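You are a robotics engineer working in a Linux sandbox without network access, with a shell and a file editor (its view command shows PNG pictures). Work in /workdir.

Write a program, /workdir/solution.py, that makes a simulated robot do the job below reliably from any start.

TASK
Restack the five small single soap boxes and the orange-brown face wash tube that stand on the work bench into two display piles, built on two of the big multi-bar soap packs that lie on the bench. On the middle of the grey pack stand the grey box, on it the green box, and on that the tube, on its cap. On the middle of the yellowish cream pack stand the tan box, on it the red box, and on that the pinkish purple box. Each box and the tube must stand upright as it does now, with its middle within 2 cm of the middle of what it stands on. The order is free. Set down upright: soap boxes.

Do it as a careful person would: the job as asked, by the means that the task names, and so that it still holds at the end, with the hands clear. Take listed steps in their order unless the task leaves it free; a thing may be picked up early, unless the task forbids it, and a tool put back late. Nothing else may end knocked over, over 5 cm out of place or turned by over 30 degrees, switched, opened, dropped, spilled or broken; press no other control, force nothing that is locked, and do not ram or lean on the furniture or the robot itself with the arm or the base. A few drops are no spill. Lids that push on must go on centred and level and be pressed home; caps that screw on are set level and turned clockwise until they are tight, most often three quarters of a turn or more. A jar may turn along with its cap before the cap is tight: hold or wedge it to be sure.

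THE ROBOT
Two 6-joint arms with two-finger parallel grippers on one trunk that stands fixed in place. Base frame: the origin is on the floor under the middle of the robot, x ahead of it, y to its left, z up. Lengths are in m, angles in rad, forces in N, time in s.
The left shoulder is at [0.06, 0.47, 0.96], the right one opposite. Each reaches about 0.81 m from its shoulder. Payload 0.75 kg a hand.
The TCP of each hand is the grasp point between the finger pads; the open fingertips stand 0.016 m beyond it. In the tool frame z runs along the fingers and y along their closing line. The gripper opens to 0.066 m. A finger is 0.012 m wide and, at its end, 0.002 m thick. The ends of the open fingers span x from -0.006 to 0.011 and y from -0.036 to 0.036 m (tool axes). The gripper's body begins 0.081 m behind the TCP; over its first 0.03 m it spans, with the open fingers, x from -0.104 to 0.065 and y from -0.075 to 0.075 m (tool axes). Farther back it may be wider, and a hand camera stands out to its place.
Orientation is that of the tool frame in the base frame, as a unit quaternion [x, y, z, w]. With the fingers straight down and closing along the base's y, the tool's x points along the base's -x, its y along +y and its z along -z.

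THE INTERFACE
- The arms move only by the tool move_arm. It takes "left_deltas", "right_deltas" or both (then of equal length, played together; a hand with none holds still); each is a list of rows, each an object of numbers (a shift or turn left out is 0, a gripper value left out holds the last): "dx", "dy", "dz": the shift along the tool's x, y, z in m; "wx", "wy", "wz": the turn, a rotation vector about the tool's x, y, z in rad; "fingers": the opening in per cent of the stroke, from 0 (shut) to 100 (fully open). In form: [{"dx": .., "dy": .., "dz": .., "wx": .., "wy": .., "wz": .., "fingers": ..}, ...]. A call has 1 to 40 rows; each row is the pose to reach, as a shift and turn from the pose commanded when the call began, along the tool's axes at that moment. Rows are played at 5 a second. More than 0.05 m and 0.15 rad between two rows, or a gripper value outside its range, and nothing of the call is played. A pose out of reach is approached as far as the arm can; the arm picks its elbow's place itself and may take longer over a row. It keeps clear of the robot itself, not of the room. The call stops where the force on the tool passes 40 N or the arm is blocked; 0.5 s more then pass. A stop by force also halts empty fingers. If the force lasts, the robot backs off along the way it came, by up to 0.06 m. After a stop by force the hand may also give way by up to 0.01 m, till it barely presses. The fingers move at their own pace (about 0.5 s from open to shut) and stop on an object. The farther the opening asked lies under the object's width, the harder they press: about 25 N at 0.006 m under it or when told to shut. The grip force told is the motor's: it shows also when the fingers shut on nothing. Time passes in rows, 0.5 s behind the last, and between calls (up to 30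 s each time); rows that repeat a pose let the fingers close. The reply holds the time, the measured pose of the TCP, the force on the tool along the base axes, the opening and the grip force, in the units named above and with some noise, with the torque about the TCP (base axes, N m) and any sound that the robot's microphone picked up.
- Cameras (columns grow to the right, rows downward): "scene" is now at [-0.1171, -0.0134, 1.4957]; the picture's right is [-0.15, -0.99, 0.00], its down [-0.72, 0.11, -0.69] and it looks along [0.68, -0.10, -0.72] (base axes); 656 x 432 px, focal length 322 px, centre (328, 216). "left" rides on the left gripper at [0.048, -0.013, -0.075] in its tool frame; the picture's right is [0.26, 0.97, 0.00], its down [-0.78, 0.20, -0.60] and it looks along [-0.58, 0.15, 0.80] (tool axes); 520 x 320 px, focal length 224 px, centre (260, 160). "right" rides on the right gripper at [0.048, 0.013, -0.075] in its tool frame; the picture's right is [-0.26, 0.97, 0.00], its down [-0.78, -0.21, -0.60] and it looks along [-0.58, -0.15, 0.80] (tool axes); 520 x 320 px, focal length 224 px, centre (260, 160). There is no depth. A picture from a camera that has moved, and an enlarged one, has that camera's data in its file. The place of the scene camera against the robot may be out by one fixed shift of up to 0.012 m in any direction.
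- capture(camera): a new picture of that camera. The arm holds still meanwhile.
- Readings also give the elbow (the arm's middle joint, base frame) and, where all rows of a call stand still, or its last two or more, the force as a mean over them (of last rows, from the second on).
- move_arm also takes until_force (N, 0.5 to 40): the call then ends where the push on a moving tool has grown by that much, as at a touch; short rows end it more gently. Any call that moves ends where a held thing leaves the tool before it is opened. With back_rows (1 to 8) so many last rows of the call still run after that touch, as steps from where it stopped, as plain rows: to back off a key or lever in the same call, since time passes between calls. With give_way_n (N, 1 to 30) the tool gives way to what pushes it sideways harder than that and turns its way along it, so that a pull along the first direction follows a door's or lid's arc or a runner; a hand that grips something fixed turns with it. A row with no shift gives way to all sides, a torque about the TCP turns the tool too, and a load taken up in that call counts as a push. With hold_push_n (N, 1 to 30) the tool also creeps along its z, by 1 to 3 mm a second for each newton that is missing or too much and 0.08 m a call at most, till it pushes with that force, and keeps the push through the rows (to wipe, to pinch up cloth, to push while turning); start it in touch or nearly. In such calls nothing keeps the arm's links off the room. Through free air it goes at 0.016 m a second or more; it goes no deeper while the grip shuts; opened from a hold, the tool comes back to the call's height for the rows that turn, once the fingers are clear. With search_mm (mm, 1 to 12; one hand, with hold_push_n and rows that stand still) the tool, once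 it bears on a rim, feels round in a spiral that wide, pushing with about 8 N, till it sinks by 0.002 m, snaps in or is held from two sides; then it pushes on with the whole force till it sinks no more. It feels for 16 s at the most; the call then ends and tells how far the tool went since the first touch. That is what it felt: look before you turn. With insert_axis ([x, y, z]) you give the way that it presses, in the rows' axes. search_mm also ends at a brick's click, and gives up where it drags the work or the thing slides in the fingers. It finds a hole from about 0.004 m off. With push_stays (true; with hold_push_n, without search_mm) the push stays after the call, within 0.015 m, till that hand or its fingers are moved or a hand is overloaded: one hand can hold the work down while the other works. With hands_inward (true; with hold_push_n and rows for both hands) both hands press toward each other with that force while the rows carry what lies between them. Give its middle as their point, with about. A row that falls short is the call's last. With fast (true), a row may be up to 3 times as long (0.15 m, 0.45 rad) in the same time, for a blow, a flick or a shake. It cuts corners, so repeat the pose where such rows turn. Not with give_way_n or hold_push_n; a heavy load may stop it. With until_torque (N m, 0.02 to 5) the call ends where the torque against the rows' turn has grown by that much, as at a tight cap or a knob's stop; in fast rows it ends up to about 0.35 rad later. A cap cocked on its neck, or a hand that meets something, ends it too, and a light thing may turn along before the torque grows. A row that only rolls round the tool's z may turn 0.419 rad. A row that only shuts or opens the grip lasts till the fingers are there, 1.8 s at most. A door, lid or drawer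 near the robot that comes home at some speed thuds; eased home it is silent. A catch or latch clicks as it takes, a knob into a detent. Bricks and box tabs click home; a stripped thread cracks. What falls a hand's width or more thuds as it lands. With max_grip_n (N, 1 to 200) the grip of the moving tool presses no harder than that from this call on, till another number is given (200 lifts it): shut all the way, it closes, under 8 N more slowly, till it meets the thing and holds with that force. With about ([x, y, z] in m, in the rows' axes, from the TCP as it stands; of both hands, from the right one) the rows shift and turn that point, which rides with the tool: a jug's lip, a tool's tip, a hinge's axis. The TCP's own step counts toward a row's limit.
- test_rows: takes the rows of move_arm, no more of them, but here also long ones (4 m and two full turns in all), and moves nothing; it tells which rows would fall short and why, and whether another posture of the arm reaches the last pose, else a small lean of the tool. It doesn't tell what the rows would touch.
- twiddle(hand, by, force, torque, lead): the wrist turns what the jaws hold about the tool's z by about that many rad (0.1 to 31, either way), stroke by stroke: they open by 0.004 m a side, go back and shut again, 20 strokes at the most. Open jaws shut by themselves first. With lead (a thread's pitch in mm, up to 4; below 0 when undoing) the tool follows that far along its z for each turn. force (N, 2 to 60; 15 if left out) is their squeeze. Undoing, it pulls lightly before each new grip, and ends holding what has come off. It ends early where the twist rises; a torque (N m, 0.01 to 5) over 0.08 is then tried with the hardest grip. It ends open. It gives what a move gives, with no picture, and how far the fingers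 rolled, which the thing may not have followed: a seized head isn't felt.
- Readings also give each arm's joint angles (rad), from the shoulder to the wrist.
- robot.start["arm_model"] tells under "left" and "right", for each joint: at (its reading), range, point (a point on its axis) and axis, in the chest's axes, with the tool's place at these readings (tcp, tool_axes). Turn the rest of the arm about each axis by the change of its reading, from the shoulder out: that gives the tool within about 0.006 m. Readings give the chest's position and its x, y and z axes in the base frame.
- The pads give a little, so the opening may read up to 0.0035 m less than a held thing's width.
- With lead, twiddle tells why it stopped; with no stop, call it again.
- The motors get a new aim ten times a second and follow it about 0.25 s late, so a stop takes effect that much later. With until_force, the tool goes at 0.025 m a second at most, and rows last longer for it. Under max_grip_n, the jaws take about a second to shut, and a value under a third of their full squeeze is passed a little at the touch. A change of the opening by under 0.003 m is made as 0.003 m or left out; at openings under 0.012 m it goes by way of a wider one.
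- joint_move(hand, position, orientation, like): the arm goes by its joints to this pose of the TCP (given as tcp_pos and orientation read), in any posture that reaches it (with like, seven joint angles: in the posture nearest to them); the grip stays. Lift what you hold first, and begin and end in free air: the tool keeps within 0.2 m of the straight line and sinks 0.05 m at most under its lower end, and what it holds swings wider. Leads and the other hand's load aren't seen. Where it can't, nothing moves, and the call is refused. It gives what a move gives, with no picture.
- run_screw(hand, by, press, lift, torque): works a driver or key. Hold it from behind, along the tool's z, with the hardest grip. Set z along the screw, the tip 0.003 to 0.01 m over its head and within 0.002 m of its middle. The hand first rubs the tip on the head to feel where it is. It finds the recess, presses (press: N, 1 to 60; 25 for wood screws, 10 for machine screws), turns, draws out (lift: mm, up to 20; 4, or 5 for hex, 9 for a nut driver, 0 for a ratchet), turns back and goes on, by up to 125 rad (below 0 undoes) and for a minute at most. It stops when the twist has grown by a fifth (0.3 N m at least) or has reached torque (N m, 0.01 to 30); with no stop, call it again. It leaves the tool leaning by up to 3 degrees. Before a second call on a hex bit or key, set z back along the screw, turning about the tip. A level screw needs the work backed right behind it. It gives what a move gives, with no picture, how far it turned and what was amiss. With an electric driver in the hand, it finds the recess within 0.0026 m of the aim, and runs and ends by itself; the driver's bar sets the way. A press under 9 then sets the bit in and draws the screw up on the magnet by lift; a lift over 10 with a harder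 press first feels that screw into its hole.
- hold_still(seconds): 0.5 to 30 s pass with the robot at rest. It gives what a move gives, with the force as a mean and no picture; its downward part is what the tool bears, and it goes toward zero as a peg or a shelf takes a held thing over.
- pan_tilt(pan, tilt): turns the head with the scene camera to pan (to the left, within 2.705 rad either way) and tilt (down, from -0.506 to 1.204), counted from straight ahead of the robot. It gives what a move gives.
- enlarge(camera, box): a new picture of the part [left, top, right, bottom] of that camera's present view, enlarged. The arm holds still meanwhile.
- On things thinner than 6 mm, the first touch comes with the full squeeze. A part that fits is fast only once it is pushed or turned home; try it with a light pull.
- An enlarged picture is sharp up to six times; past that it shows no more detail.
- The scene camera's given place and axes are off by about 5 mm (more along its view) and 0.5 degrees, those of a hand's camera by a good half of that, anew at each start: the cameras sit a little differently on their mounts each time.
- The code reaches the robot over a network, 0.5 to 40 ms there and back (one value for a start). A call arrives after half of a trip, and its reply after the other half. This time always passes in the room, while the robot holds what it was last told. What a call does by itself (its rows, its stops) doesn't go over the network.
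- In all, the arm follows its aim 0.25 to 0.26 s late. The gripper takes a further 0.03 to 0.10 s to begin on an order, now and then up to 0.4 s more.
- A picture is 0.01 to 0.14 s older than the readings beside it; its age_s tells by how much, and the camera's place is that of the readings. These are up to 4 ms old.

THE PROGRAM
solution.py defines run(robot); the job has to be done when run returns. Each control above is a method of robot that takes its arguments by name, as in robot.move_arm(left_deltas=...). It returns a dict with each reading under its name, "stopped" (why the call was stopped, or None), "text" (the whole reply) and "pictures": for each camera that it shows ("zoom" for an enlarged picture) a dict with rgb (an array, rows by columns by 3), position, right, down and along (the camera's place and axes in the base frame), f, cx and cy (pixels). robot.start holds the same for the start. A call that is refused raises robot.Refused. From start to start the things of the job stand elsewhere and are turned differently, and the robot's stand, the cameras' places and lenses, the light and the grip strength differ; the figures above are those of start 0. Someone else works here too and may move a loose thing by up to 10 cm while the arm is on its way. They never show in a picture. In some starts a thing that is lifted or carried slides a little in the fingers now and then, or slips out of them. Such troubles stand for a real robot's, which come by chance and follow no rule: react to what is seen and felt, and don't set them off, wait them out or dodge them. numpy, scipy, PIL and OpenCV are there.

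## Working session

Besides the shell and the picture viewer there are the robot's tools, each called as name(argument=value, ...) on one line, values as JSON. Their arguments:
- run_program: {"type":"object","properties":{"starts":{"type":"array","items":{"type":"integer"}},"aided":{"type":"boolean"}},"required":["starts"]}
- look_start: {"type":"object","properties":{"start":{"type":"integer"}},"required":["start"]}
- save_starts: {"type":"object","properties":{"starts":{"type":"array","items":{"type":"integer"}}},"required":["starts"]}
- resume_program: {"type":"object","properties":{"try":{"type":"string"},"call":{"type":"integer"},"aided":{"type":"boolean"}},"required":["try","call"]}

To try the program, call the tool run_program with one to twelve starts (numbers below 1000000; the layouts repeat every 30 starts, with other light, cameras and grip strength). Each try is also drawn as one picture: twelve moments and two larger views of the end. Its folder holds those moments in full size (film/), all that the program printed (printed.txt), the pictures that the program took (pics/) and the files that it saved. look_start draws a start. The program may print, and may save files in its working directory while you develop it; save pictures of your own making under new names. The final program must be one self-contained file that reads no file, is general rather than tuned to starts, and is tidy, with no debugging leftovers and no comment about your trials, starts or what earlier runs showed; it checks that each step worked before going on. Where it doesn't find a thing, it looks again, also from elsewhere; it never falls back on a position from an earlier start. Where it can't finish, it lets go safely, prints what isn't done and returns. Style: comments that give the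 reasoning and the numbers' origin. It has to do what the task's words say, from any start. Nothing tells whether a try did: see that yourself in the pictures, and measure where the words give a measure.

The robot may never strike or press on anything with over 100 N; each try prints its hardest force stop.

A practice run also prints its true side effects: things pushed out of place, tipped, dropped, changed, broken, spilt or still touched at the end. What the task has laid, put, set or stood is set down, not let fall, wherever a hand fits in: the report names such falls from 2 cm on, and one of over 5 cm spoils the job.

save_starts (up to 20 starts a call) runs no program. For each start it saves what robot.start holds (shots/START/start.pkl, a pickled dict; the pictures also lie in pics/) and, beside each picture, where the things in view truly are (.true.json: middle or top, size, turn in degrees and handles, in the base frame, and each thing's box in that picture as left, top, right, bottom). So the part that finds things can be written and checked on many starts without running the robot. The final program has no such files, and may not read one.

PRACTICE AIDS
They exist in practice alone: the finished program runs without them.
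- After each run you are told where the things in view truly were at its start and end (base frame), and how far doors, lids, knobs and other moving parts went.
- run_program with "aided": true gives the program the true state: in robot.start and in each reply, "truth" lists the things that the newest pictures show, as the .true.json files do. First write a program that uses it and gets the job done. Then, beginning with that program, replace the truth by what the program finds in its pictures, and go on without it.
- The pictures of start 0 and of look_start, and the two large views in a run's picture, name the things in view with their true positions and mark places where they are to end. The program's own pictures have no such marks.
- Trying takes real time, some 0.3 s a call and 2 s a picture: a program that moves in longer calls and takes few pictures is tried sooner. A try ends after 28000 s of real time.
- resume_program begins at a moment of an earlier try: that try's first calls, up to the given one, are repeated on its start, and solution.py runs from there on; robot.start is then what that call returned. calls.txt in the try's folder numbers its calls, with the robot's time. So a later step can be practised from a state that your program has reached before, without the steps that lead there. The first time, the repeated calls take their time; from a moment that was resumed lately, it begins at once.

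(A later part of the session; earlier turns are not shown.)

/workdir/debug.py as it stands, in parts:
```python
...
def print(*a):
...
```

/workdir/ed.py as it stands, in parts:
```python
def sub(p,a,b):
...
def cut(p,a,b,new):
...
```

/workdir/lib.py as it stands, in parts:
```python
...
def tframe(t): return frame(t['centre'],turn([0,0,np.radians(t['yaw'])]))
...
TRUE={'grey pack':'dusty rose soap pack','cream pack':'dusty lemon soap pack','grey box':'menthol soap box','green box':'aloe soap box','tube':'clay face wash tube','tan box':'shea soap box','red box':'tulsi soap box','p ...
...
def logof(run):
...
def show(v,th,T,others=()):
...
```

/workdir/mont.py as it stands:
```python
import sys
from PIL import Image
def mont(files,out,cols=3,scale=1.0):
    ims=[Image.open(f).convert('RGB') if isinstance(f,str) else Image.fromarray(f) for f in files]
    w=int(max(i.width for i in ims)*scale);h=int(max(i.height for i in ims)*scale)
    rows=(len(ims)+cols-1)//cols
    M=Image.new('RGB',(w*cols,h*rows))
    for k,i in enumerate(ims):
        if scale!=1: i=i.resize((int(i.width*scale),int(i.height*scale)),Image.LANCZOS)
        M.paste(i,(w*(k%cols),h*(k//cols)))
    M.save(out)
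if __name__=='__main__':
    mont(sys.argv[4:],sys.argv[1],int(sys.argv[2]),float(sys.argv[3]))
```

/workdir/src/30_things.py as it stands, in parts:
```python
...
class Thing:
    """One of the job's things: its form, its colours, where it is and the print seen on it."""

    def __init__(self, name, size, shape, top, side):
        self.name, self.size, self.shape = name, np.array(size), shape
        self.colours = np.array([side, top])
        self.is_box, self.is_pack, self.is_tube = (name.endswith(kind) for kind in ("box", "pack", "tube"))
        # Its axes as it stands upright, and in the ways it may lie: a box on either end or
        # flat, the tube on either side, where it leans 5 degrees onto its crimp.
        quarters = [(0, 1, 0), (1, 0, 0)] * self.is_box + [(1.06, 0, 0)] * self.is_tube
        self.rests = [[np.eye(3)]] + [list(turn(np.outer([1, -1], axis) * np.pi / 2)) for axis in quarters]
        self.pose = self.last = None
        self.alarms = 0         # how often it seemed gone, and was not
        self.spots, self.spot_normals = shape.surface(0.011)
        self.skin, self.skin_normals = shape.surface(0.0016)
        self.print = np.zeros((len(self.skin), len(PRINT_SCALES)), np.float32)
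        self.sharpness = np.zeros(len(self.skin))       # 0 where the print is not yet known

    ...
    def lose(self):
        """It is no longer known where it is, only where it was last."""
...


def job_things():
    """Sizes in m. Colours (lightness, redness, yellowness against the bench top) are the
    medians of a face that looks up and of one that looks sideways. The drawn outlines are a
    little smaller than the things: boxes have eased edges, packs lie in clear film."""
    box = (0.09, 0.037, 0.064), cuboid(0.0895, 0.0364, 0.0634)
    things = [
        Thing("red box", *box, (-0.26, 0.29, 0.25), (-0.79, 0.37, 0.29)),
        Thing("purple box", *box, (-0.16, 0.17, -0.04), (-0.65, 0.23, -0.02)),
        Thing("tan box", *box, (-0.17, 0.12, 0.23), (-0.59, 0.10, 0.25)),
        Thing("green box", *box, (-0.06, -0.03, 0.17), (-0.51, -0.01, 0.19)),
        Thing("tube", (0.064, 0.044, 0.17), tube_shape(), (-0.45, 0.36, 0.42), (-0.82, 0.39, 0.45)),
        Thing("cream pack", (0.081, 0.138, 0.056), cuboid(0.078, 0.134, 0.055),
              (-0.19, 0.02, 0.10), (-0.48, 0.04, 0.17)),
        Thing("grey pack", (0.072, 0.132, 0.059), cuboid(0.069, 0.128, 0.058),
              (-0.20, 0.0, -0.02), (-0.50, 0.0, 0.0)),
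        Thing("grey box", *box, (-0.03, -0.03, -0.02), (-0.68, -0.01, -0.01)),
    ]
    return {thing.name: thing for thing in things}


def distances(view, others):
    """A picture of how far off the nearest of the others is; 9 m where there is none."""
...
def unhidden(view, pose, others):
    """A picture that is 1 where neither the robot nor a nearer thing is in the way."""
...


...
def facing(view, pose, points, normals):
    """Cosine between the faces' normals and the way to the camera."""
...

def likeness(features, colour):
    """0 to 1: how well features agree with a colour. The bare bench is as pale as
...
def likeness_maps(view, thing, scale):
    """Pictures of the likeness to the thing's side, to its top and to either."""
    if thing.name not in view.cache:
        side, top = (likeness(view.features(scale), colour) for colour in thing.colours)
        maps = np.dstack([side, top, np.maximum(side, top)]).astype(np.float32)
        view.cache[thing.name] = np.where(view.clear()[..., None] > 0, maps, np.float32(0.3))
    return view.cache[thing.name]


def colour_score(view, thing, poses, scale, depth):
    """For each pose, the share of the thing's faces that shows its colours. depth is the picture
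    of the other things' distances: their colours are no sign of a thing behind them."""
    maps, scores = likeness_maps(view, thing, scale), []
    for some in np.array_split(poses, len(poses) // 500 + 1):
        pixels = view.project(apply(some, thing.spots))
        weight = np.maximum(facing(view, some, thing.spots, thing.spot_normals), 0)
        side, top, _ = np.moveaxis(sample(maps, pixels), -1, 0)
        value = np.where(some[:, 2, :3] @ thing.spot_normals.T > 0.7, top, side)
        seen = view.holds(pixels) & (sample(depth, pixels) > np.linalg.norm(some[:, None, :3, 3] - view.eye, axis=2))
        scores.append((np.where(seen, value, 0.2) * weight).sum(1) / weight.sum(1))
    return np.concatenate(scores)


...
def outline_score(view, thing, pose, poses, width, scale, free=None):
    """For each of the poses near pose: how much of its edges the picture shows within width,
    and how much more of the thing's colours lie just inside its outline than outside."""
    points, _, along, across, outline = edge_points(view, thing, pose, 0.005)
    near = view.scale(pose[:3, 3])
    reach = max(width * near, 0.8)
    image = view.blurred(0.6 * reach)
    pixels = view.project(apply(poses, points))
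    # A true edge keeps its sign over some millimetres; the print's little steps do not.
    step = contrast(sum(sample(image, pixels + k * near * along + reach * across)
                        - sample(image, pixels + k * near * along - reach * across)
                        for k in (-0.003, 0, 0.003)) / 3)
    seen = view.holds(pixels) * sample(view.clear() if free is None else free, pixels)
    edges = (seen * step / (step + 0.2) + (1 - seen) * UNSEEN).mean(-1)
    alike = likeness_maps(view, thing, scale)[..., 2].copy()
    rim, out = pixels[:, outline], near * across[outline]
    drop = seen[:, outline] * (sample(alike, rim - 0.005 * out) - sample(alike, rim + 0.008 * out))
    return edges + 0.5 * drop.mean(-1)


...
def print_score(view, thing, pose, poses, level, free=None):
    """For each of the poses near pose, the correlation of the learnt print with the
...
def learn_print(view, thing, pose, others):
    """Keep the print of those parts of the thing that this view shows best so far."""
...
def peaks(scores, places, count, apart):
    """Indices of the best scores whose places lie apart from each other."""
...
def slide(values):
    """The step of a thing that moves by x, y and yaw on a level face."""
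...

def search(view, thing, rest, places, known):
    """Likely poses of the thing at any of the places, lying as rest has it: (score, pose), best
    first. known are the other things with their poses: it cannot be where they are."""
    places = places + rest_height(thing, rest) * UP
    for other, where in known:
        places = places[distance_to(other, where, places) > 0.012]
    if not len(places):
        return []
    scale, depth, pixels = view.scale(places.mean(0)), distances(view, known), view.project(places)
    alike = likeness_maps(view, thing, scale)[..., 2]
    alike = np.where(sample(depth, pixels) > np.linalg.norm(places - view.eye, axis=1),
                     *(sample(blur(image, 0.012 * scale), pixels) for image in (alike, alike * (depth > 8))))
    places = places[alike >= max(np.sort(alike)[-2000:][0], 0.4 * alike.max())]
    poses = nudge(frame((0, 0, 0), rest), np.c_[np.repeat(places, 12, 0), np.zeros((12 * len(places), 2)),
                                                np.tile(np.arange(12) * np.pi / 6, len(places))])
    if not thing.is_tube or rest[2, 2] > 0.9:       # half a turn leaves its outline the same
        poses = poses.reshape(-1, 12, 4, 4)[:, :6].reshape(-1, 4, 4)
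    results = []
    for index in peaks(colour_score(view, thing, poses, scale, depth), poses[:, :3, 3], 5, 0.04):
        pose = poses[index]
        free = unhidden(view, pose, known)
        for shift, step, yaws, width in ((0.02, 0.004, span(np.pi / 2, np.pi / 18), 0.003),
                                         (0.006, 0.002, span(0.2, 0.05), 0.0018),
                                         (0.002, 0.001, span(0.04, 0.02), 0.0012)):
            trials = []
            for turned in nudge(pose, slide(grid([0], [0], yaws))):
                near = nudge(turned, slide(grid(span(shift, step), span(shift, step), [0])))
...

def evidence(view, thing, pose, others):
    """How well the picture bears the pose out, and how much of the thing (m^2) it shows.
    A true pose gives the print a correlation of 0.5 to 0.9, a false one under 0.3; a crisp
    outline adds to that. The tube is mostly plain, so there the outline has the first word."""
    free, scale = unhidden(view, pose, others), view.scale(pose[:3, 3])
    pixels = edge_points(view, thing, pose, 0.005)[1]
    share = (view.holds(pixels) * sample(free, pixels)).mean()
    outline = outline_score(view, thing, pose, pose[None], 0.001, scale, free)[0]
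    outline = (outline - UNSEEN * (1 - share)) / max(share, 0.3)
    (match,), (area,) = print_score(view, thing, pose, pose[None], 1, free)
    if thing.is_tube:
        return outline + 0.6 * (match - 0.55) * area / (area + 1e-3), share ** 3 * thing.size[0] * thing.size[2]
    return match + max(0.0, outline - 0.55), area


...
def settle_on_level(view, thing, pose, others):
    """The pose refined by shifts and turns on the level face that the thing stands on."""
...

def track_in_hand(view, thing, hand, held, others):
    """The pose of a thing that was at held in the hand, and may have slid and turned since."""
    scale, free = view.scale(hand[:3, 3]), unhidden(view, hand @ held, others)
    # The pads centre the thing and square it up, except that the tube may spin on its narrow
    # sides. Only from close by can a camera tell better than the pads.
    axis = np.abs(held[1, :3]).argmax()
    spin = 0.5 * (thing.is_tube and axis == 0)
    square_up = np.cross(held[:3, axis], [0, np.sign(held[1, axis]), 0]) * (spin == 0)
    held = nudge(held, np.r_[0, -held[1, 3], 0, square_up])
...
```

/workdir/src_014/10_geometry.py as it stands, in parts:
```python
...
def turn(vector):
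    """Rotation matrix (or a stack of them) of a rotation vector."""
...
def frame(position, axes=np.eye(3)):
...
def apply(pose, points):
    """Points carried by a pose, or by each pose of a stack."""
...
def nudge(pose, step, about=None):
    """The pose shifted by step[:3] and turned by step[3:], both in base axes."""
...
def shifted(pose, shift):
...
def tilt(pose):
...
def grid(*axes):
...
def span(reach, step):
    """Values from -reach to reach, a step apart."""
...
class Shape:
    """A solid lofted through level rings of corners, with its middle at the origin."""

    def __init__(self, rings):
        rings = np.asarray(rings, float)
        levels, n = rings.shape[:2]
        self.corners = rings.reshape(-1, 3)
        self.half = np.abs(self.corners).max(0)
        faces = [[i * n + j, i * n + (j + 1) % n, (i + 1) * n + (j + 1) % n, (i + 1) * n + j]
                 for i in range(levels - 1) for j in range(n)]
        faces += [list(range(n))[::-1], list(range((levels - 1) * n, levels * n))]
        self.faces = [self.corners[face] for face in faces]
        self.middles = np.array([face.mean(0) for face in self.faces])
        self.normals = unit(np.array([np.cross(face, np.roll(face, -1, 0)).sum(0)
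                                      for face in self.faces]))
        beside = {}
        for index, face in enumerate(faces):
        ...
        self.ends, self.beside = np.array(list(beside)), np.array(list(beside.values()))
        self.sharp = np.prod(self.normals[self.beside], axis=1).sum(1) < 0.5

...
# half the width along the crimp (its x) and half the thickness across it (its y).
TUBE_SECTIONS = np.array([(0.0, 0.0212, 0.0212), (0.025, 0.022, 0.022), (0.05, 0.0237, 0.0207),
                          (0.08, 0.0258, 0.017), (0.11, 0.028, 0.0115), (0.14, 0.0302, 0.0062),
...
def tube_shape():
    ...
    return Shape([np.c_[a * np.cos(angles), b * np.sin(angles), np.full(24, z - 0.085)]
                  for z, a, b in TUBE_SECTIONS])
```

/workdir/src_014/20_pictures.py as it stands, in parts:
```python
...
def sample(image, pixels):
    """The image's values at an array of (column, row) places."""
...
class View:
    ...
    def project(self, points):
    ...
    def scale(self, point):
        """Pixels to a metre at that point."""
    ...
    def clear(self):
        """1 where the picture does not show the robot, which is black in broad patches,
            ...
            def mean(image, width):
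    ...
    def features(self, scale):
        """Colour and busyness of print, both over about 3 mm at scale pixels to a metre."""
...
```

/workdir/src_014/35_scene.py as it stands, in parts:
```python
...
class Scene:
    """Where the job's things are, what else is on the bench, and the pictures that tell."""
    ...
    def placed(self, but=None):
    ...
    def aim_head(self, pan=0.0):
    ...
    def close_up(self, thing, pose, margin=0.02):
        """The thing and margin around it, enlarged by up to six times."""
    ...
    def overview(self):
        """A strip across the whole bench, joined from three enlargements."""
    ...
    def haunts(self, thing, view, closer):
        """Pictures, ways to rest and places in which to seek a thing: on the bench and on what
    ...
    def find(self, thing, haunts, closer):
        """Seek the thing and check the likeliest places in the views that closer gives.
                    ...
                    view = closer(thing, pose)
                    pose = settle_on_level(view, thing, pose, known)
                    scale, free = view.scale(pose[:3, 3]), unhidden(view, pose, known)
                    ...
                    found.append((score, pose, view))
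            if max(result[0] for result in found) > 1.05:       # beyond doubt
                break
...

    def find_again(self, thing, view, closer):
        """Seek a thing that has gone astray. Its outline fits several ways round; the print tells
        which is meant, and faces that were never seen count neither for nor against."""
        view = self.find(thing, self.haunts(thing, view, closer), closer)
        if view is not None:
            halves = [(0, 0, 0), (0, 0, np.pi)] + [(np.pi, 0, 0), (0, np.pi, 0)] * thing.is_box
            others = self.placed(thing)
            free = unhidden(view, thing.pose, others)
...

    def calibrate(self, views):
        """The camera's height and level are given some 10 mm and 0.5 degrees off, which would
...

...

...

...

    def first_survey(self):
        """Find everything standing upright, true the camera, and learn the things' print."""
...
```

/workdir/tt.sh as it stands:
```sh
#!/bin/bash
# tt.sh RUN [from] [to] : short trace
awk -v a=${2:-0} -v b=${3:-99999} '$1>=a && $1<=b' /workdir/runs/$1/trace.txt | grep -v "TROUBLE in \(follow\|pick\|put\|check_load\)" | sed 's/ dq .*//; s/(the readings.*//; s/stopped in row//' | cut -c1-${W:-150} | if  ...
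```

```bash
cd /workdir; for s in 36 39; do W=170 ./tt.sh 015_start$s; echo; done
```

```text
 21  27.0   still green box b0.57 a4 err [-1.1 -0.1 -0.3] tilt 0/0.0
 49  70.3   still tube b1.10 a3 err [-2.3  0.8 -0. ] tilt 0/0.0
 50  70.3 PICK left tube lean 68 head 47 [0. 0. 5.] 0.066
 52  73.8   still tube b0.94 a5 err [-2.3  0.8 -0. ] tilt 0/0.0
 73 107.2 DROPPED tube
 77 114.3 !! truth: tube moved [0.422, 0.36, 0.987] -> [0.352, 0.415, 0.866] yaw 119.0->-23.0 tilt 95
 90 114.3   find tube 0.80  [0.352, 0.415, 0.866] 95
 94 127.2 PICK left grey box lean 15 head 90 [0. 0. 0.] 0.055
111 151.2 PUT [490.  360.  881.7]
128 171.5 DROPPED grey box
137 178.1   still grey box b-0.03 a57 err [ 13.7 -30.6  -0.3] tilt 0/0.0
143 178.1   find grey box 1.19 err [-2.8  0.8 -0.3] tilt 0/0.0 [0.467, 0.388, 0.882] 0
149 178.1   find tube 0.80  [0.352, 0.415, 0.866] 95
153 193.4 PICK left tan box lean 38 head -90 [18.  0.  0.] 0.066
167 206.5 PUT [370.   40.  881.7]
186 227.1 DROPPED tan box
191 233.1   still tan box b0.01 a88 err [-39.3   1.4  -0.3] tilt 0/0.0
201 233.1   find tan box 1.39 err [-0.7  0.3 -0.3] tilt 0/0.0 [0.4, 0.036, 0.882] 0
207 233.1   find tube 0.80  [0.352, 0.415, 0.866] 95
223 233.1   find tube 0.80  [0.352, 0.415, 0.866] 95
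225 252.0   find tube 0.85 err [ 307.8 -548.8    1.3] tilt 95/95.4 [0.352, 0.415, 0.866] 95
227 262.6 plan grey box -> grey box 1.8 48
230 269.4 PICK left grey box lean 23 head -150 [ 0.  0. 12.] 0.066
242 282.2 !! stopped  7 (left hand): the held thing left the tool; the commanded pose is now the measured one
243 282.9 SAYS Trouble: the left arm fell short ( 7 (left hand): the held thing left the tool; the commanded pose is now the measured one).
250 289.4   still tube b-0.07 a109 err [ 307.8 -548.8    1.3] tilt 95/95.4
258 289.4   find tube 0.80  [0.352, 0.415, 0.866] 95
261 289.4   find grey box 1.18 err [-2.9  0.2 -0.3] tilt 0/0.0 [0.474, 0.393, 0.882] 0
263 300.4   find tube 0.80  [0.352, 0.415, 0.866] 95
267 313.5   find tube 0.80  [0.352, 0.415, 0.866] 95
269 322.4 plan grey box -> grey box 1.9 48
272 326.7 PICK left grey box lean 23 head 31 [ 0.  0. 12.] 0.066
289 343.5 PUT [547.9 152.7 940.5]
317 360.3   find tube 0.80  [0.352, 0.415, 0.866] 95
319 369.7   find tube 0.80  [0.352, 0.415, 0.866] 95
323 382.0   find tube 0.80  [0.352, 0.415, 0.866] 95
325 391.8 plan tan box -> tan box 1.8 48
330 397.7 PICK right tan box lean 30 head 90 [ 0.  0. 12.] 0.066
350 414.4 PUT [474.7 -80.1 937.5]
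383 432.4   find tube 0.80  [0.352, 0.415, 0.866] 95
385 443.9   find tube 0.80  [0.352, 0.415, 0.866] 95
389 458.0   find tube 0.80  [0.352, 0.415, 0.866] 95
391 467.5 plan green box -> green box 1.5 48
396 472.7 PICK left green box lean 45 head -88 [0. 0. 0.] 0.066
415 489.9 PUT [ 551.7  151.9 1004.5]
450 507.4   find tube 0.80  [0.352, 0.415, 0.866] 95
452 517.8   find tube 0.81 err [ 395.  -598.3    1.3] tilt 95/95.4 [0.352, 0.415, 0.866] 95
454 526.5 plan red box -> red box 0.6 48
458 532.3 PICK right red box lean 38 head -90 [0. 0. 0.] 0.066
477 552.9 PUT [ 477.9  -79.1 1001.5]
498 571.3   still tube b-0.08 a72 err [ 395.  -598.3    1.3] tilt 95/95.4
507 571.3   find tube 0.80  [0.352, 0.415, 0.866] 95
509 579.2   find tube 0.80  [0.352, 0.415, 0.866] 95
511 585.5 plan purple box -> purple box 0.7 48
514 591.0 PICK right purple box lean 53 head -90 [0. 0. 0.] 0.066
532 610.9 PUT [ 480.4  -77.5 1065.5]
555 632.7   still purple box b0.14 a33 err [-3.9  0.9 -0.5] tilt 0/0.0
566 632.7   find tube 0.80  [0.352, 0.415, 0.866] 95
572 632.7   find purple box 1.18 err [ 2.1 -0.4 -1.1] tilt 0/0.0 [0.475, -0.081, 1.066] 0
574 642.3   find tube 0.80  [0.352, 0.415, 0.866] 95
576 649.1 SAYS Trouble: nothing that is left can be found and reached.
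589 649.1   find tube 0.80  [0.352, 0.415, 0.866] 95
591 657.0   find tube 0.80  [0.352, 0.415, 0.866] 95
593 663.5 SAYS Trouble: nothing that is left can be found and reached.
606 663.5   find tube 0.80  [0.352, 0.415, 0.866] 95
608 671.9   find tube 0.80  [0.352, 0.415, 0.866] 95
610 678.3 SAYS Trouble: nothing that is left can be found and reached.
623 678.3   find tube 0.80  [0.352, 0.415, 0.866] 95
625 686.3   find tube 0.80  [0.352, 0.415, 0.866] 95
627 693.1 SAYS Trouble: nothing that is left can be found and reached.
640 693.1   find tube 0.80  [0.352, 0.415, 0.866] 95
642 701.0   find tube 0.80  [0.352, 0.415, 0.866] 95
644 707.8 SAYS Trouble: nothing that is left can be found and reached.
657 707.8   find tube 0.80  [0.352, 0.415, 0.866] 95
659 715.7   find tube 0.80  [0.352, 0.415, 0.866] 95
661 722.1 SAYS Trouble: nothing that is left can be found and reached.
674 722.1   find tube 0.80  [0.352, 0.415, 0.866] 95
676 729.7   find tube 0.80  [0.352, 0.415, 0.866] 95
678 736.0 SAYS Trouble: nothing that is left can be found and reached.
678 736.0 SAYS Not done: the tube is not seen to stand on the green box.
678 736.0 real 966 s, cpu 196 s, pictures 445, mem 584

 50  68.9 PICK left tube lean 60 head 82 [  0.   0. -12.] 0.066
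 52  72.9   still tube b1.16 a3 err [-0.8 -0.2 -0. ] tilt 0/0.0
 71 111.3 DROPPED tube
 72 111.3 !! truth: tube moved [0.456, 0.44, 0.99] -> [0.441, 0.467, 0.935] yaw 29.0->29.0 tilt 29
 76 111.3   still tube b-0.08 a62 err [ 14.8 -26.3  55.5] tilt 29/0.6
 86 111.3   find tube 0.80  [0.441, 0.467, 0.935] 29
 89 130.3 !! truth: tube moved [0.441, 0.467, 0.935] -> [0.463, 0.175, 1.012] yaw 29.0->-1.0 tilt 49
 92 130.3   MISS grey box [0.0 0.0 0.0|0.0 0.0 0.0] greyx-0.05/47 red x0.01/54 tan x0.11/33 creak-0.02/122
 92 130.3 PICK left grey box lean 23 head -90 [ 0.  0. 12.] 0.066
 94 134.5 !! truth: tube moved [0.463, 0.175, 1.012] -> [0.475, 0.265, 0.866] yaw -1.0->37.0 tilt 95
109 152.2 PUT [610.  240.  881.7]
125 170.0 DROPPED grey box
134 175.2   still grey box b0.09 a47 err [ -2.4 -33.3  -0.3] tilt 0/0.0
148 175.2   find grey box 0.98 err [ 0.3  0.8 -0.3] tilt 0/0.0 [0.608, 0.276, 0.882] 0
152 175.2   find tube 0.80  [0.475, 0.265, 0.866] 95
156 193.3 PICK right tan box lean 15 head 90 [0. 0. 0.] 0.066
172 213.6 PUT [ 430.  -520.   881.7]
189 232.5 DROPPED tan box
194 238.5   still tan box b0.10 a33 err [30.6 16.7 -0.3] tilt 0/0.0
203 238.5   find tan box 1.07 err [ 0.9 -0.  -0.3] tilt 0/0.0 [0.395, -0.534, 0.882] 0
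207 238.5   find tube 0.80  [0.475, 0.265, 0.866] 95
221 238.5   find tube 0.80  [0.475, 0.265, 0.866] 95
223 252.9   find tube 0.80  [0.475, 0.265, 0.866] 95
225 260.1 plan grey box -> grey box 1.4 48
228 264.6 PICK left grey box lean 15 head -0 [0. 0. 0.] 0.066
247 285.4 PUT [447.8 150.3 940.5]
276 303.7   find tube 0.80  [0.475, 0.265, 0.866] 95
278 311.4   find tube 0.80  [0.475, 0.265, 0.866] 95
280 318.4 plan tan box -> tan box 5.4 48
280 318.4 plan green box -> green box 4.0 48
283 325.8 PICK right tan box lean 15 head 119 [-18.   0.  12.] 0.066
299 344.9 PUT [ 506.2 -139.8  937.5]
329 363.2   find tube 0.80  [0.475, 0.265, 0.866] 95
331 370.5   find tube 0.80  [0.475, 0.265, 0.866] 95
333 377.5 plan green box -> green box 4.0 48
338 383.6 PICK left green box lean 15 head 90 [0. 0. 0.] 0.055
357 405.7 PUT [ 449.   150.2 1004.5]
387 423.2   find tube 0.80  [0.475, 0.265, 0.866] 95
389 430.1   find tube 0.80  [0.475, 0.265, 0.866] 95
391 437.4 plan red box -> red box 0.6 48
394 442.7 PICK right red box lean 30 head 90 [0. 0. 0.] 0.066
411 460.4 PUT [ 509.9 -139.5 1001.5]
442 478.3   find tube 0.80  [0.475, 0.265, 0.866] 95
444 486.0   find tube 0.80  [0.475, 0.265, 0.866] 95
446 492.6 plan purple box -> purple box 18.6 48
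449 502.9 PICK right purple box lean 30 head -90 [0. 0. 0.] 0.055
467 522.5 PUT [ 512.5 -139.1 1065.5]
500 541.5   find tube 0.80  [0.475, 0.265, 0.866] 95
502 549.0   find tube 0.80  [0.475, 0.265, 0.866] 95
504 555.8 SAYS Trouble: nothing that is left can be found and reached.
518 555.8   find tube 0.80  [0.475, 0.265, 0.866] 95
520 562.9   find tube 0.80  [0.475, 0.265, 0.866] 95
522 570.0 SAYS Trouble: nothing that is left can be found and reached.
536 570.0   find tube 0.80  [0.475, 0.265, 0.866] 95
538 576.9   find tube 0.80  [0.475, 0.265, 0.866] 95
540 583.6 SAYS Trouble: nothing that is left can be found and reached.
554 583.6   find tube 0.80  [0.475, 0.265, 0.866] 95
556 590.5   find tube 0.80  [0.475, 0.265, 0.866] 95
558 597.1 SAYS Trouble: nothing that is left can be found and reached.
572 597.1   find tube 0.80  [0.475, 0.265, 0.866] 95
574 603.9   find tube 0.80  [0.475, 0.265, 0.866] 95
576 610.6 SAYS Trouble: nothing that is left can be found and reached.
590 610.6   find tube 0.80  [0.475, 0.265, 0.866] 95
592 617.3   find tube 0.80  [0.475, 0.265, 0.866] 95
594 624.1 SAYS Trouble: nothing that is left can be found and reached.
608 624.1   find tube 0.80  [0.475, 0.265, 0.866] 95
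610 631.7   find tube 0.80  [0.475, 0.265, 0.866] 95
612 638.6 SAYS Trouble: nothing that is left can be found and reached.
612 638.6 SAYS Not done: the tube is not seen to stand on the green box.
612 638.6 real 858 s, cpu 182 s, pictures 411, mem 615
```

```bash
cd /workdir; export OMP_NUM_THREADS=1 OPENBLAS_NUM_THREADS=1; cat > t33.py <<'E'
from lib import *
L,_=logof('015_start36');A=[(n+1,k,kw.get('box')) for n,(k,kw,d) in enumerate(L) if 75<n<91];print(A)
M,_=logof('015_start39');print([(n+1,k,kw.get('box')) for n,(k,kw,d) in enumerate(M) if 144<n<153])
g=lambda L,n:list(L[n-1][2]['pictures'].values())[0]['rgb']
mont([g(L,85),g(L,89),g(L,90),g(M,140),g(M,151),g(M,152)],'pics/a.png',3,.7)
E
python t33.py
```

```text
[(77, 'enlarge', [410, 210, 520, 282]), (78, 'enlarge', [437, 182, 547, 254]), (79, 'enlarge', [312, 214, 422, 286]), (80, 'enlarge', [195, 191, 305, 263]), (81, 'enlarge', [303, 183, 413, 255]), (82, 'enlarge', [216, 163, 326, 235]), (83, 'enlarge', [200, 218, 310, 290]), (84, 'enlarge', [0, 127, 287, 316]), (85, 'enlarge', [182, 127, 469, 316]), (86, 'enlarge', [364, 127, 651, 316]), (87, 'enlarge', [157, 131, 333, 247]), (88, 'enlarge', [399, 223, 514, 299]), (89, 'enlarge', [399, 192, 524, 274]), (90, 'enlarge', [97, 220, 207, 292]), (91, 'move_arm', None)]
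[(146, 'enlarge', [198, 152, 308, 224]), (147, 'enlarge', [232, 187, 342, 259]), (148, 'enlarge', [221, 188, 331, 260]), (149, 'enlarge', [361, 206, 471, 278]), (150, 'enlarge', [297, 123, 407, 195]), (151, 'enlarge', [195, 185, 305, 257]), (152, 'enlarge', [201, 182, 311, 254]), (153, 'move_arm', None)]
```

View /workdir/pics/a.png

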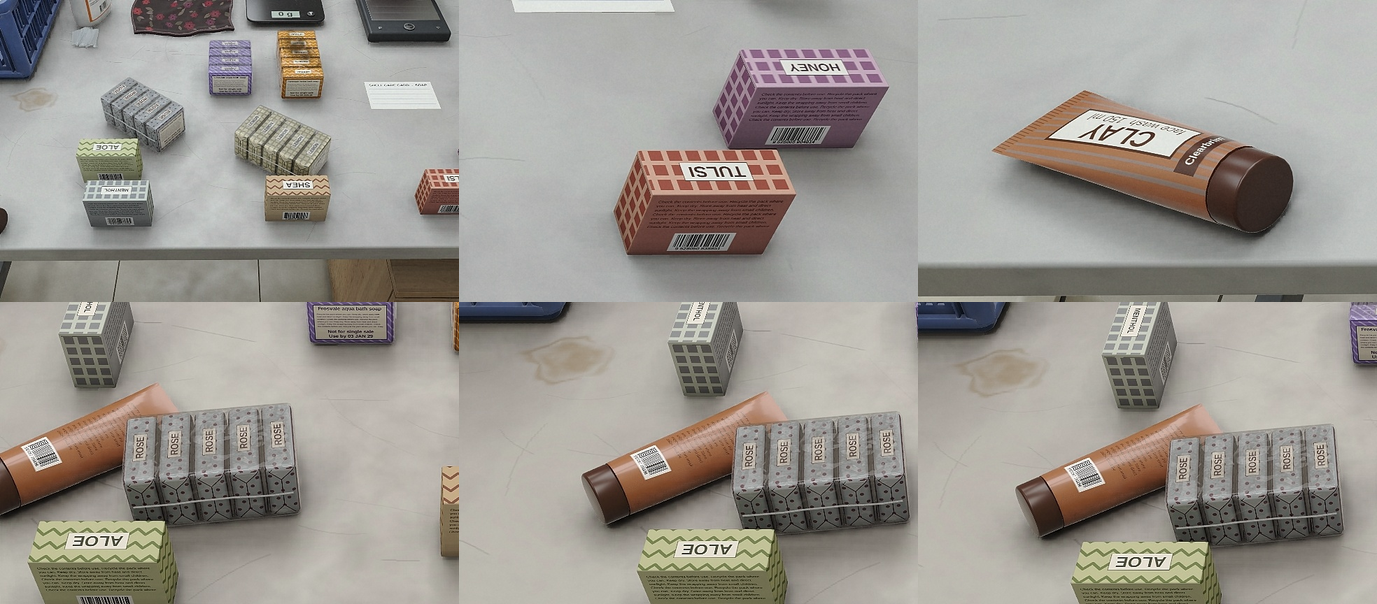

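```bash
cd /workdir; export OMP_NUM_THREADS=1 OPENBLAS_NUM_THREADS=1; cat > rs.py <<'E'
# rebuild a Scene from a logged run: survey replayed from stored pictures, poses from truth at call n
from lib import *
import re
np.set_printoptions(suppress=True,linewidth=200,precision=2)
class Stored:
    def __init__(s,L): s.L=L;s.lo,s.hi=0,0
    def window(s,lo,hi): s.lo,s.hi=lo,hi
    def pan_tilt(s,**k):pass
    def hold_still(s,**k):pass
    def capture(s,**k): return [d for k_,kw,d in s.L if k_=='capture' and kw['camera']=='scene'][0]
    def enlarge(s,camera,box):
        c=s.capture()['pictures']['scene'];k=656/(box[2]-box[0]);o=dict(c,f=c['f']*k,cx=(c['cx']-box[0])*k,cy=(c['cy']-box[1])*k)
        out=np.zeros((432,656,3),np.uint8)
        P=[d['pictures']['zoom'] for k_,kw,d in s.L[s.lo-1:s.hi] if k_=='enlarge']
        for p in [c]+sorted([p for p in P if k>3 or p['f']<c['f']*2.5],key=lambda p:p['f']):
            a=o['f']/p['f'];M=np.array([[a,0,o['cx']-.5-a*(p['cx']-.5)],[0,a,o['cy']-.5-a*(p['cy']-.5)]])
            cv2.warpAffine(p['rgb'],M,(656,432),out,cv2.INTER_CUBIC,cv2.BORDER_TRANSPARENT)
        s.last=out
        return {'pictures':{'zoom':dict(o,rgb=out)}}
def truth_at(L,n):
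    T={}
    for k,kw,d in L[:n]:
        if d.get('pictures'): T.update({t['name']:t for t in d.get('truth',[])})
    return {k:T[v] for k,v in TRUE.items() if v in T}
def scene_of(run):
    L,_=logof(run);R=Stored(L);first=[n for n,(k,kw,d) in enumerate(L,1) if k=='enlarge'][0]
    last=[n for n,(k,kw,d) in enumerate(L,1) if n>first and k!='enlarge'][0]
    R.window(first,last);S=Scene(R,[]);S.aim_head();S.first_survey();T=truth_at(L,last)
    S.off=np.mean([t.position-T[n]['centre'] for n,t in S.things.items()],0)*[1,1,0]
    return S,R,L
def burst(L,n):
    a=b=n
    while L[a-2][0]=='enlarge': a-=1
    while b<len(L) and L[b][0]=='enlarge': b+=1
    return a,b
def goto(S,R,L,n):
    a,b=burst(L,n);R.window(a,b);T=truth_at(L,b)
    for k,t in S.things.items():
        if np.linalg.norm(T[k]['centre']+S.off-t.position)>.008 and T[k]['tilt']<3: t.pose=shifted(tframe(T[k]),S.off)
    return T
E
cat > t34.py <<'E'
from rs import *
ims=[]
for run,n in (('015_start36',90),('015_start39',152)):
    S,R,L=scene_of(run);T=goto(S,R,L,n);th=S.things['tube'];th.lose();print(T['tube'])
    ov=S.overview();known=S.placed(th)
    for view,rest,places in S.haunts(th,ov,S.close_up):
        if len(places)<1000 or rest[2,2]>.5: continue
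        for sc,p in search(view,th,rest,places,known)[:3]:
            v=S.close_up(th,p);v.rgb=R.last;p=settle_on_level(v,th,p,known);s=v.scale(p[:3,3]);f=unhidden(v,p,known)
            print('%.2f'%sc,p[:3,3],p[:3,2],outline_score(v,th,p,p[None],.001,s,f),colour_score(v,th,p[None],s,distances(v,known)));ims.append(show(v,th,p,known))
mont(ims,'pics/a.png',3,.6)
E
python t34.py
```

```text
{'name': 'clay face wash tube', 'centre': [0.352, 0.415, 0.866], 'size': [0.064, 0.044, 0.17], 'yaw': -23.0, 'tilt': 95, 'foot_top_z': [0.83, 0.902]}
0.96 [0.36 0.42 0.87] [ 0.4   0.91 -0.09] [0.66] [0.43]
0.75 [ 0.75 -0.12  0.87] [-0.99 -0.09 -0.09] [0.63] [0.22]
0.66 [0.35 0.39 0.87] [ 0.43  0.9  -0.09] [0.47] [0.34]
{'name': 'clay face wash tube', 'centre': [0.475, 0.265, 0.866], 'size': [0.064, 0.044, 0.17], 'yaw': 37.0, 'tilt': 95, 'foot_top_z': [0.83, 0.902]}
0.87 [0.48 0.26 0.87] [ 0.67 -0.74 -0.09] [0.64] [0.39]
0.76 [0.5  0.24 0.87] [-0.52  0.85 -0.09] [0.61] [0.31]
0.75 [ 0.74 -0.1   0.87] [-0.99  0.04 -0.09] [0.62] [0.23]
```

View /workdir/pics/a.png

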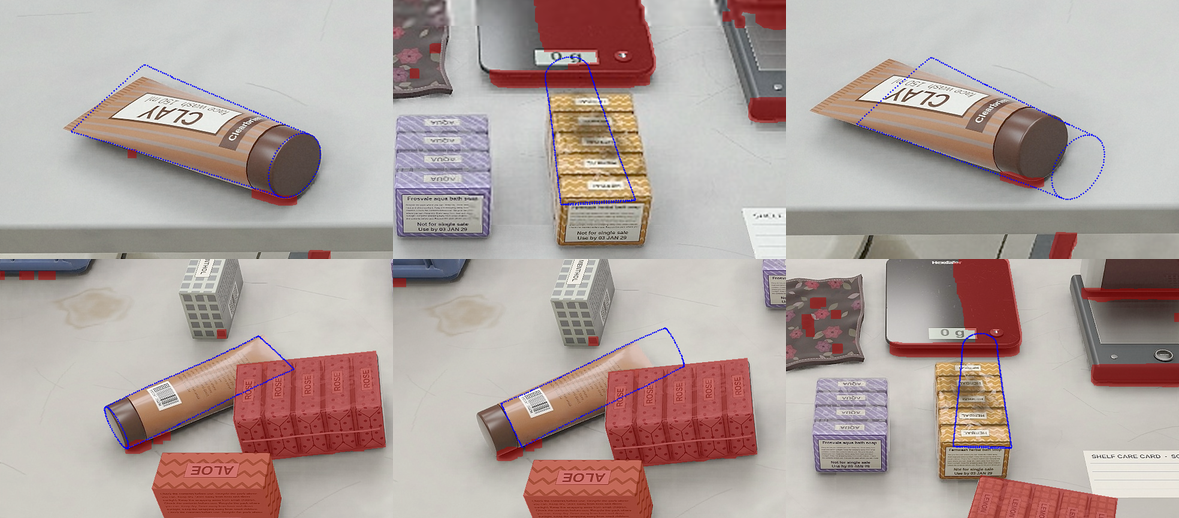

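```bash
cd /workdir; export OMP_NUM_THREADS=1 OPENBLAS_NUM_THREADS=1; cat > t35.py <<'E'
from rs import *
import os
# profile of colour along the tube's axis, in upright close-ups
rows=[]
for run in ['012_start2','012_start3','012_start10','012_start11','014_start31','014_start35','015_start44','015_start36']:
    S,R,L=scene_of(run);th=S.things['tube'];v=S.close_up(th,th.pose);s=v.scale(th.position)
    px=v.project(apply(th.pose,th.skin));f=(facing(v,th.pose,th.skin,th.skin_normals)>.45)&(sample(unhidden(v,th.pose,S.placed(th)),px)>.99)
    c=sample(v.colour,px)[f];z=th.skin[f,2]+.085;F=sample(v.features(s),px)[f]
    print(run,[np.median(c[(z>a)&(z<a+.002),0]).round(1).item() for a in np.arange(.012,.034,.002)],'cap',np.median(F[(z>.005)&(z<.015)],0),'body',np.median(F[(z>.035)],0))
E
python t35.py; grep -h "find tube" runs/01[345]*/trace.txt | awk '{print $NF}' | sort | uniq -c
```

```text
012_start2 [-1.5, -1.5, -1.600000023841858, -1.0, -1.0, -1.0, -1.0, -1.0, -1.0, -1.0, -1.0] cap [-1.47  0.19  0.17  0.12] body [-0.76  0.36  0.35  0.1 ]
012_start3 [-1.399999976158142, -1.399999976158142, -1.5, -0.8999999761581421, -0.8999999761581421, -0.8999999761581421, -0.8999999761581421, -0.8999999761581421, -0.800000011920929, -1.2000000476837158, -1.0] cap [-1.09  0.16  0.19  0.21] body [-0.69  0.29  0.3   0.1 ]
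012_start10 [-1.399999976158142, -1.399999976158142, -1.5, -1.0, -0.8999999761581421, -0.8999999761581421, -0.8999999761581421, -0.8999999761581421, -0.8999999761581421, -1.100000023841858, -0.8999999761581421] cap [-1.38  0.19  0.16  0.1 ] body [-0.71  0.29  0.32  0.11]
012_start11 [-1.399999976158142, -1.399999976158142, -1.399999976158142, -0.8999999761581421, -0.8999999761581421, -0.8999999761581421, -0.800000011920929, -0.800000011920929, -0.8999999761581421, -0.8999999761581421, -0.8999999761581421] cap [-1.4   0.19  0.16  0.1 ] body [-0.78  0.33  0.33  0.04]
014_start31 [-1.5, -1.5, -1.5, -0.8999999761581421, -1.0, -0.8999999761581421, -0.8999999761581421, -0.8999999761581421, -0.8999999761581421, -0.8999999761581421, -0.8999999761581421] cap [-1.48  0.18  0.17  0.1 ] body [-0.79  0.38  0.44  0.02]
014_start35 [-1.5, -1.5, -1.5, -1.0, -0.8999999761581421, -0.8999999761581421, -0.8999999761581421, -0.8999999761581421, -0.8999999761581421, -1.100000023841858, -1.0] cap [-1.44  0.18  0.17  0.12] body [-0.81  0.3   0.32  0.13]
015_start44 [-1.5, -1.5, -1.600000023841858, -1.0, -0.8999999761581421, -1.0, -0.8999999761581421, -0.8999999761581421, -1.0, -1.0, -0.8999999761581421] cap [-1.46  0.17  0.16  0.09] body [-1.03  0.46  0.55  0.05]
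015_start36 [-1.399999976158142, -1.399999976158142, -1.5, -0.8999999761581421, -0.8999999761581421, -0.8999999761581421, -0.8999999761581421, -0.800000011920929, -0.8999999761581421, -0.8999999761581421, -0.8999999761581421] cap [-1.39  0.2   0.18  0.11] body [-0.75  0.32  0.34  0.04]
      2 0
      1 12
      1 27
      1 29
     66 95
```

```bash
cd /workdir; export OMP_NUM_THREADS=1 OPENBLAS_NUM_THREADS=1; python - <<'E'
from ed import *
G='src/10_geometry.py'
sub(G,'''    """A solid lofted through level rings of corners, with its middle at the origin."""

    def __init__(self, rings):''','''    """A solid lofted through level rings of corners, with its middle at the origin.
    The ring numbered seam shows as an edge although the surface is smooth there."""

    def __init__(self, rings, seam=None):''')
sub(G,'''self.sharp = np.prod(self.normals[self.beside], axis=1).sum(1) < 0.5''','''self.sharp = (np.prod(self.normals[self.beside], axis=1).sum(1) < 0.5) | (self.ends // n == seam).all(1)''')
sub(G,'''TUBE_SECTIONS = np.array([(0.0, 0.0212, 0.0212), (0.025, 0.022, 0.022), (0.05''','''CAP = 0.018         # the cap's height
TUBE_SECTIONS = np.array([(0.0, 0.0212, 0.0212), (CAP, 0.0218, 0.0218), (0.05''')
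sub(G,'''for z, a, b in TUBE_SECTIONS])''','''for z, a, b in TUBE_SECTIONS], seam=1)''')
T='src/30_things.py'
sub(T,'''    def __init__(self, name, size, shape, top, side):
        self.name, self.size, self.shape = name, np.array(size), shape
        self.colours = np.array([side, top])''','''    def __init__(self, name, size, shape, *colours):
        self.name, self.size, self.shape, self.colours = name, np.array(size), shape, np.array(colours)''')
sub(T,'''medians of a face that looks up and of one that looks sideways. The drawn outlines are a
    little smaller than the things: boxes have eased edges, packs lie in clear film."""''','''medians of a face that looks up, of one that looks sideways and of the tube's cap. The drawn
    outlines are a little smaller than the things: boxes have eased edges, packs lie in clear film."""''')
sub(T,'''        Thing("tube", (0.064, 0.044, 0.17), tube_shape(), (-0.45, 0.36, 0.42), (-0.82, 0.39, 0.45)),''','''        Thing("tube", (0.064, 0.044, 0.17), tube_shape(),
              (-0.45, 0.36, 0.42), (-0.82, 0.39, 0.45), (-1.3, 0.18, 0.17)),''')
sub(T,'''    """Pictures of the likeness to the thing's side, to its top and to either."""
    if thing.name not in view.cache:
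        side, top = (likeness(view.features(scale), colour) for colour in thing.colours)
        maps = np.dstack([side, top, np.maximum(side, top)]).astype(np.float32)''','''    """Pictures of the likeness to each of the thing's colours, and last to any of them."""
    if thing.name not in view.cache:
        maps = [likeness(view.features(scale), colour) for colour in thing.colours]
        maps = np.dstack(maps + [np.max(maps, axis=0)]).astype(np.float32)''')
sub(T,'''        side, top, _ = np.moveaxis(sample(maps, pixels), -1, 0)
        value = np.where(some[:, 2, :3] @ thing.spot_normals.T > 0.7, top, side)''','''        sideways = some[:, 2, :3] @ thing.spot_normals.T < 0.7
        colour = np.where(thing.is_tube & (thing.spots[:, 2] < CAP - thing.size[2] / 2), 2, sideways)
        value = np.take_along_axis(sample(maps, pixels), colour[..., None], -1)[..., 0]''')
sub(T,'likeness_maps(view, thing, scale)[..., 2].copy()','likeness_maps(view, thing, scale)[..., -1].copy()')
sub(T,'alike = likeness_maps(view, thing, scale)[..., 2]\n','alike = likeness_maps(view, thing, scale)[..., -1]\n')
cut(T,'''    results = []
    for index in peaks(colour_score''','def evidence(','''    stages = (0.02, 0.004, np.pi / 2, np.pi / 18), (0.006, 0.002, 0.2, 0.05), (0.002, 0.001, 0.04, 0.02)
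    results = [home_in(view, thing, poses[index], known, scale, stages)
               for index in peaks(colour_score(view, thing, poses, scale, depth), poses[:, :3, 3], 5, 0.04)]
    return sorted(results, key=lambda result: -result[0])


''')
sub(T,'def search(view,','''def home_in(view, thing, pose, known, scale, stages):
    """Shift and turn the pose on its level face to the best score for outline and colours, and
    return both. Each stage gives the reach and step of the shifts, then those of the turns."""
    free, depth = unhidden(view, pose, known), distances(view, known)
    for shift, step, yaw, yaw_step in stages:
        trials = []
        for turned in nudge(pose, slide(grid([0], [0], span(yaw, yaw_step)))):
            near = nudge(turned, slide(grid(span(shift, step), span(shift, step), [0])))
            scores = outline_score(view, thing, turned, near, 0.0006 * (1 + 1000 * step), scale, free)
            trials.append((scores.max(), near[scores.argmax()]))
        scores, best = map(np.array, zip(*trials))
        scores = scores + 0.5 * colour_score(view, thing, best, scale, depth)
        pose = best[scores.argmax()]
    return scores.max(), pose


def search(view,''')
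sub(T,'def track_in_hand(','''def recognise(view, thing, pose, others):
    """The score and the exact pose of a thing that a wider picture suggests at pose. Its outline
    fits several ways round; the print tells which is meant and adds to the score, while faces that
    were never seen count neither for nor against."""
    scale, free = view.scale(pose[:3, 3]), unhidden(view, pose, others)
    pose = home_in(view, thing, pose, others, scale, [(0.008, 0.002, 0.12, 0.04)])[1]
    halves = [(0, 0, 0), (0, 0, np.pi)] + [(np.pi, 0, 0), (0, np.pi, 0)] * thing.is_box
    results = []
    for half in halves if thing.sharpness.any() else halves[:1]:
        way = settle_on_level(view, thing, pose @ frame((0, 0, 0), turn(half)), others)
        (match,), (area,) = print_score(view, thing, way, way[None], 1, free)
        score = home_in(view, thing, way, others, scale, [(0, 0.0007, 0, 1)])[0]
        results.append((score + (match - 0.3) * area / (area + 3e-3), way))
    return max(results, key=lambda result: result[0])


def track_in_hand(''')
S='src/35_scene.py'
cut(S,'                    pose = settle_on_level(view, thing, pose, known)','            if max(result[0] for','''                    found.append((*recognise(view, thing, pose, known), view))
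''')
cut(S,'    def find_again(','    def calibrate(','''    def find_again(self, thing, view, closer):
        """Seek a thing that has gone astray, and learn the faces that it now shows."""
        view = self.find(thing, self.haunts(thing, view, closer), closer)
        if view is not None:
            learn_print(view, thing, thing.pose, self.placed(thing))

''')
E
cat > t36.py <<'E'
# re-find tests: every logged head search (find lines) replayed with the present code
from rs import *
import sys,time,os
jobs=[]
for run in sorted(os.listdir('runs')):
    if run[:3]<'012' or not os.path.exists(f'runs/{run}/trace.txt'): continue
    seen=set()
    for l in open(f'runs/{run}/trace.txt'):
        m=re.match(r' *(\d+) +[\d.]+ +find (tube|\w+ \w+) .*(\[[^\[]*\]) (\d+)$',l)
        if m and (m.group(2),m.group(3)) not in seen: seen.add((m.group(2),m.group(3)));jobs.append((run,int(m.group(1)),m.group(2)))
runs=sorted({j[0] for j in jobs})[int(sys.argv[1])::2]
orig=recognise;ALL=[]
def recognise(*a):
    r=orig(*a);ALL.append(r);return r
import lib;lib.recognise=recognise
for run in runs:
    S,R,L=scene_of(run);P0={k:(t.pose,t.print.copy(),t.sharpness.copy()) for k,t in S.things.items()}
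    for _,n,name in [j for j in jobs if j[0]==run]:
        if L[n-1][0]!='enlarge' or (len(sys.argv)>2 and name!=sys.argv[2]): continue
        for k,t in S.things.items(): t.pose,t.print,t.sharpness=P0[k][0],P0[k][1].copy(),P0[k][2].copy()
        T=goto(S,R,L,n);th=S.things[name];th.pose=frame(T[name]['centre']);th.lose()
        for k,t in S.things.items():
            if T[k]['tilt']>3: t.lose()
        ALL.clear();t0=time.time();S.find_again(th,S.overview(),S.close_up);c=T[name]['centre']+S.off
        near=[r for r in ALL if np.linalg.norm(r[1][:3,3]-c)<.008];far=[r[0] for r in ALL if np.linalg.norm(r[1][:3,3]-c)>.008]
        print(run,n,name,'tilt',T[name]['tilt'],'true %.2f'%max([r[0] for r in near],default=0),'false %.2f'%max(far,default=0),None if th.pose is None else ((th.position-c)*1e3).round(1).tolist(),'' if th.pose is None else '%.0f'%np.degrees(tilt(th.pose)),'%.0fs'%(time.time()-t0),flush=True)
E
python t36.py 0 > a.txt 2>&1 & python t36.py 1 > b.txt 2>&1; wait; cat a.txt b.txt
```

```text
013_start31 92 tube tilt 95 true 1.12 false 0.51 [-1.4, -2.4, 1.3] 95 3s
013_start31 129 grey box tilt 0 true 1.33 false 0.00 [-0.3, -0.1, -0.3] 0 1s
013_start31 172 tan box tilt 0 true 1.41 false 0.00 [1.1, -0.6, -0.3] 0 1s
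013_start36 85 tube tilt 95 true 0.97 false 0.54 [-7.3, -2.6, 1.3] 95 3s
013_start36 124 grey box tilt 0 true 1.47 false 0.00 [-2.6, 1.2, -0.3] 0 1s
014_start31 89 tube tilt 0 true 1.57 false 0.00 [-0.2, 0.6, -0.0] 0 2s
014_start31 126 grey box tilt 0 true 1.35 false 0.00 [0.1, 0.1, -0.3] 0 1s
014_start31 171 tan box tilt 90 true 1.34 false 0.84 [1.3, 0.3, -0.3] 90 4s
014_start36 90 tube tilt 95 true 0.95 false 0.55 [-5.9, -3.6, 1.3] 95 3s
014_start36 135 grey box tilt 0 true 1.35 false 0.00 [-3.1, 0.2, -0.3] 0 1s
014_start36 189 tan box tilt 90 true 1.13 false 0.70 [0.0, 0.2, 0.2] 90 9s
015_start36 90 tube tilt 95 true 0.92 false 0.50 [-6.3, 0.1, 1.3] 95 2s
015_start36 143 grey box tilt 0 true 1.48 false 0.00 [-2.4, 1.2, -0.3] 0 1s
015_start36 201 tan box tilt 0 true 1.81 false 0.00 [-0.7, 0.3, -0.3] 0 1s
015_start36 261 grey box tilt 0 true 1.45 false 0.00 [-2.5, 0.6, -0.3] 0 1s
015_start36 572 purple box tilt 0 true 1.44 false 0.94 [1.7, -0.7, -0.6] 0 2s
015_start42 83 tube tilt 27 true 0.00 false 1.33 [11.3, 5.2, -7.0] 0 2s
015_start42 115 grey box tilt 0 true 1.41 false 0.00 [0.8, 0.3, -0.3] 0 2s
015_start42 118 tube tilt 12 true 0.00 false 1.14 [19.4, 4.6, -2.0] 0 2s
015_start42 184 tan box tilt 0 true 1.35 false 0.00 [-0.0, 0.1, -0.3] 0 1s
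013_start35 88 tube tilt 95 true 1.11 false 0.58 [6.7, 0.2, 1.3] 95 2s
013_start35 130 grey box tilt 0 true 1.38 false 0.00 [4.0, -0.0, -0.3] 0 1s
013_start35 170 tan box tilt 0 true 1.48 false 0.00 [-2.5, -0.0, -0.3] 0 1s
013_start35 267 grey box tilt 0 true 1.29 false 0.00 [4.7, 0.6, -0.3] 0 1s
013_start35 385 tube tilt 95 true 1.17 false 0.56 [4.8, -0.9, 1.3] 95 2s
013_start35 394 grey box tilt 90 true 1.17 false 0.86 [4.1, 0.0, 0.2] 90 4s
013_start39 86 tube tilt 95 true 1.13 false 0.59 [-5.9, -2.8, 1.3] 95 3s
013_start39 140 grey box tilt 90 true 1.14 false 0.80 [-1.1, 0.1, 0.2] 90 4s
013_start39 181 tan box tilt 0 true 1.35 false 0.00 [1.5, 0.0, -0.3] 0 2s
014_start35 89 tube tilt 0 true 1.35 false 0.00 [5.0, 0.8, -0.0] 0 1s
014_start35 132 grey box tilt 0 true 1.36 false 0.00 [3.7, -0.1, -0.3] 0 1s
014_start35 176 tan box tilt 90 true 1.29 false 0.88 [-2.6, 0.5, -0.3] 90 5s
014_start39 89 tube tilt 95 true 1.10 false 0.59 [-6.1, -2.4, 1.3] 95 3s
014_start39 140 grey box tilt 0 true 1.26 false 0.00 [0.1, 0.4, -0.3] 0 1s
014_start39 198 tan box tilt 90 true 1.25 false 0.84 [0.7, 0.3, -0.3] 90 5s
015_start39 86 tube tilt 29 true 0.00 false 0.73 None  3s
015_start39 148 grey box tilt 0 true 1.37 false 0.00 [0.4, 0.8, -0.3] 0 1s
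015_start39 152 tube tilt 95 true 0.82 false 0.62 [2.2, 0.7, 1.3] 95 6s
015_start39 203 tan box tilt 0 true 1.33 false 0.00 [0.7, -0.0, -0.3] 0 1s
015_start44 89 tube tilt 95 true 1.31 false 0.55 [-3.1, -1.3, 1.3] 95 3s
015_start44 111 grey pack tilt 0 true 1.54 false 0.00 [0.0, -0.4, 0.0] 0 2s
```

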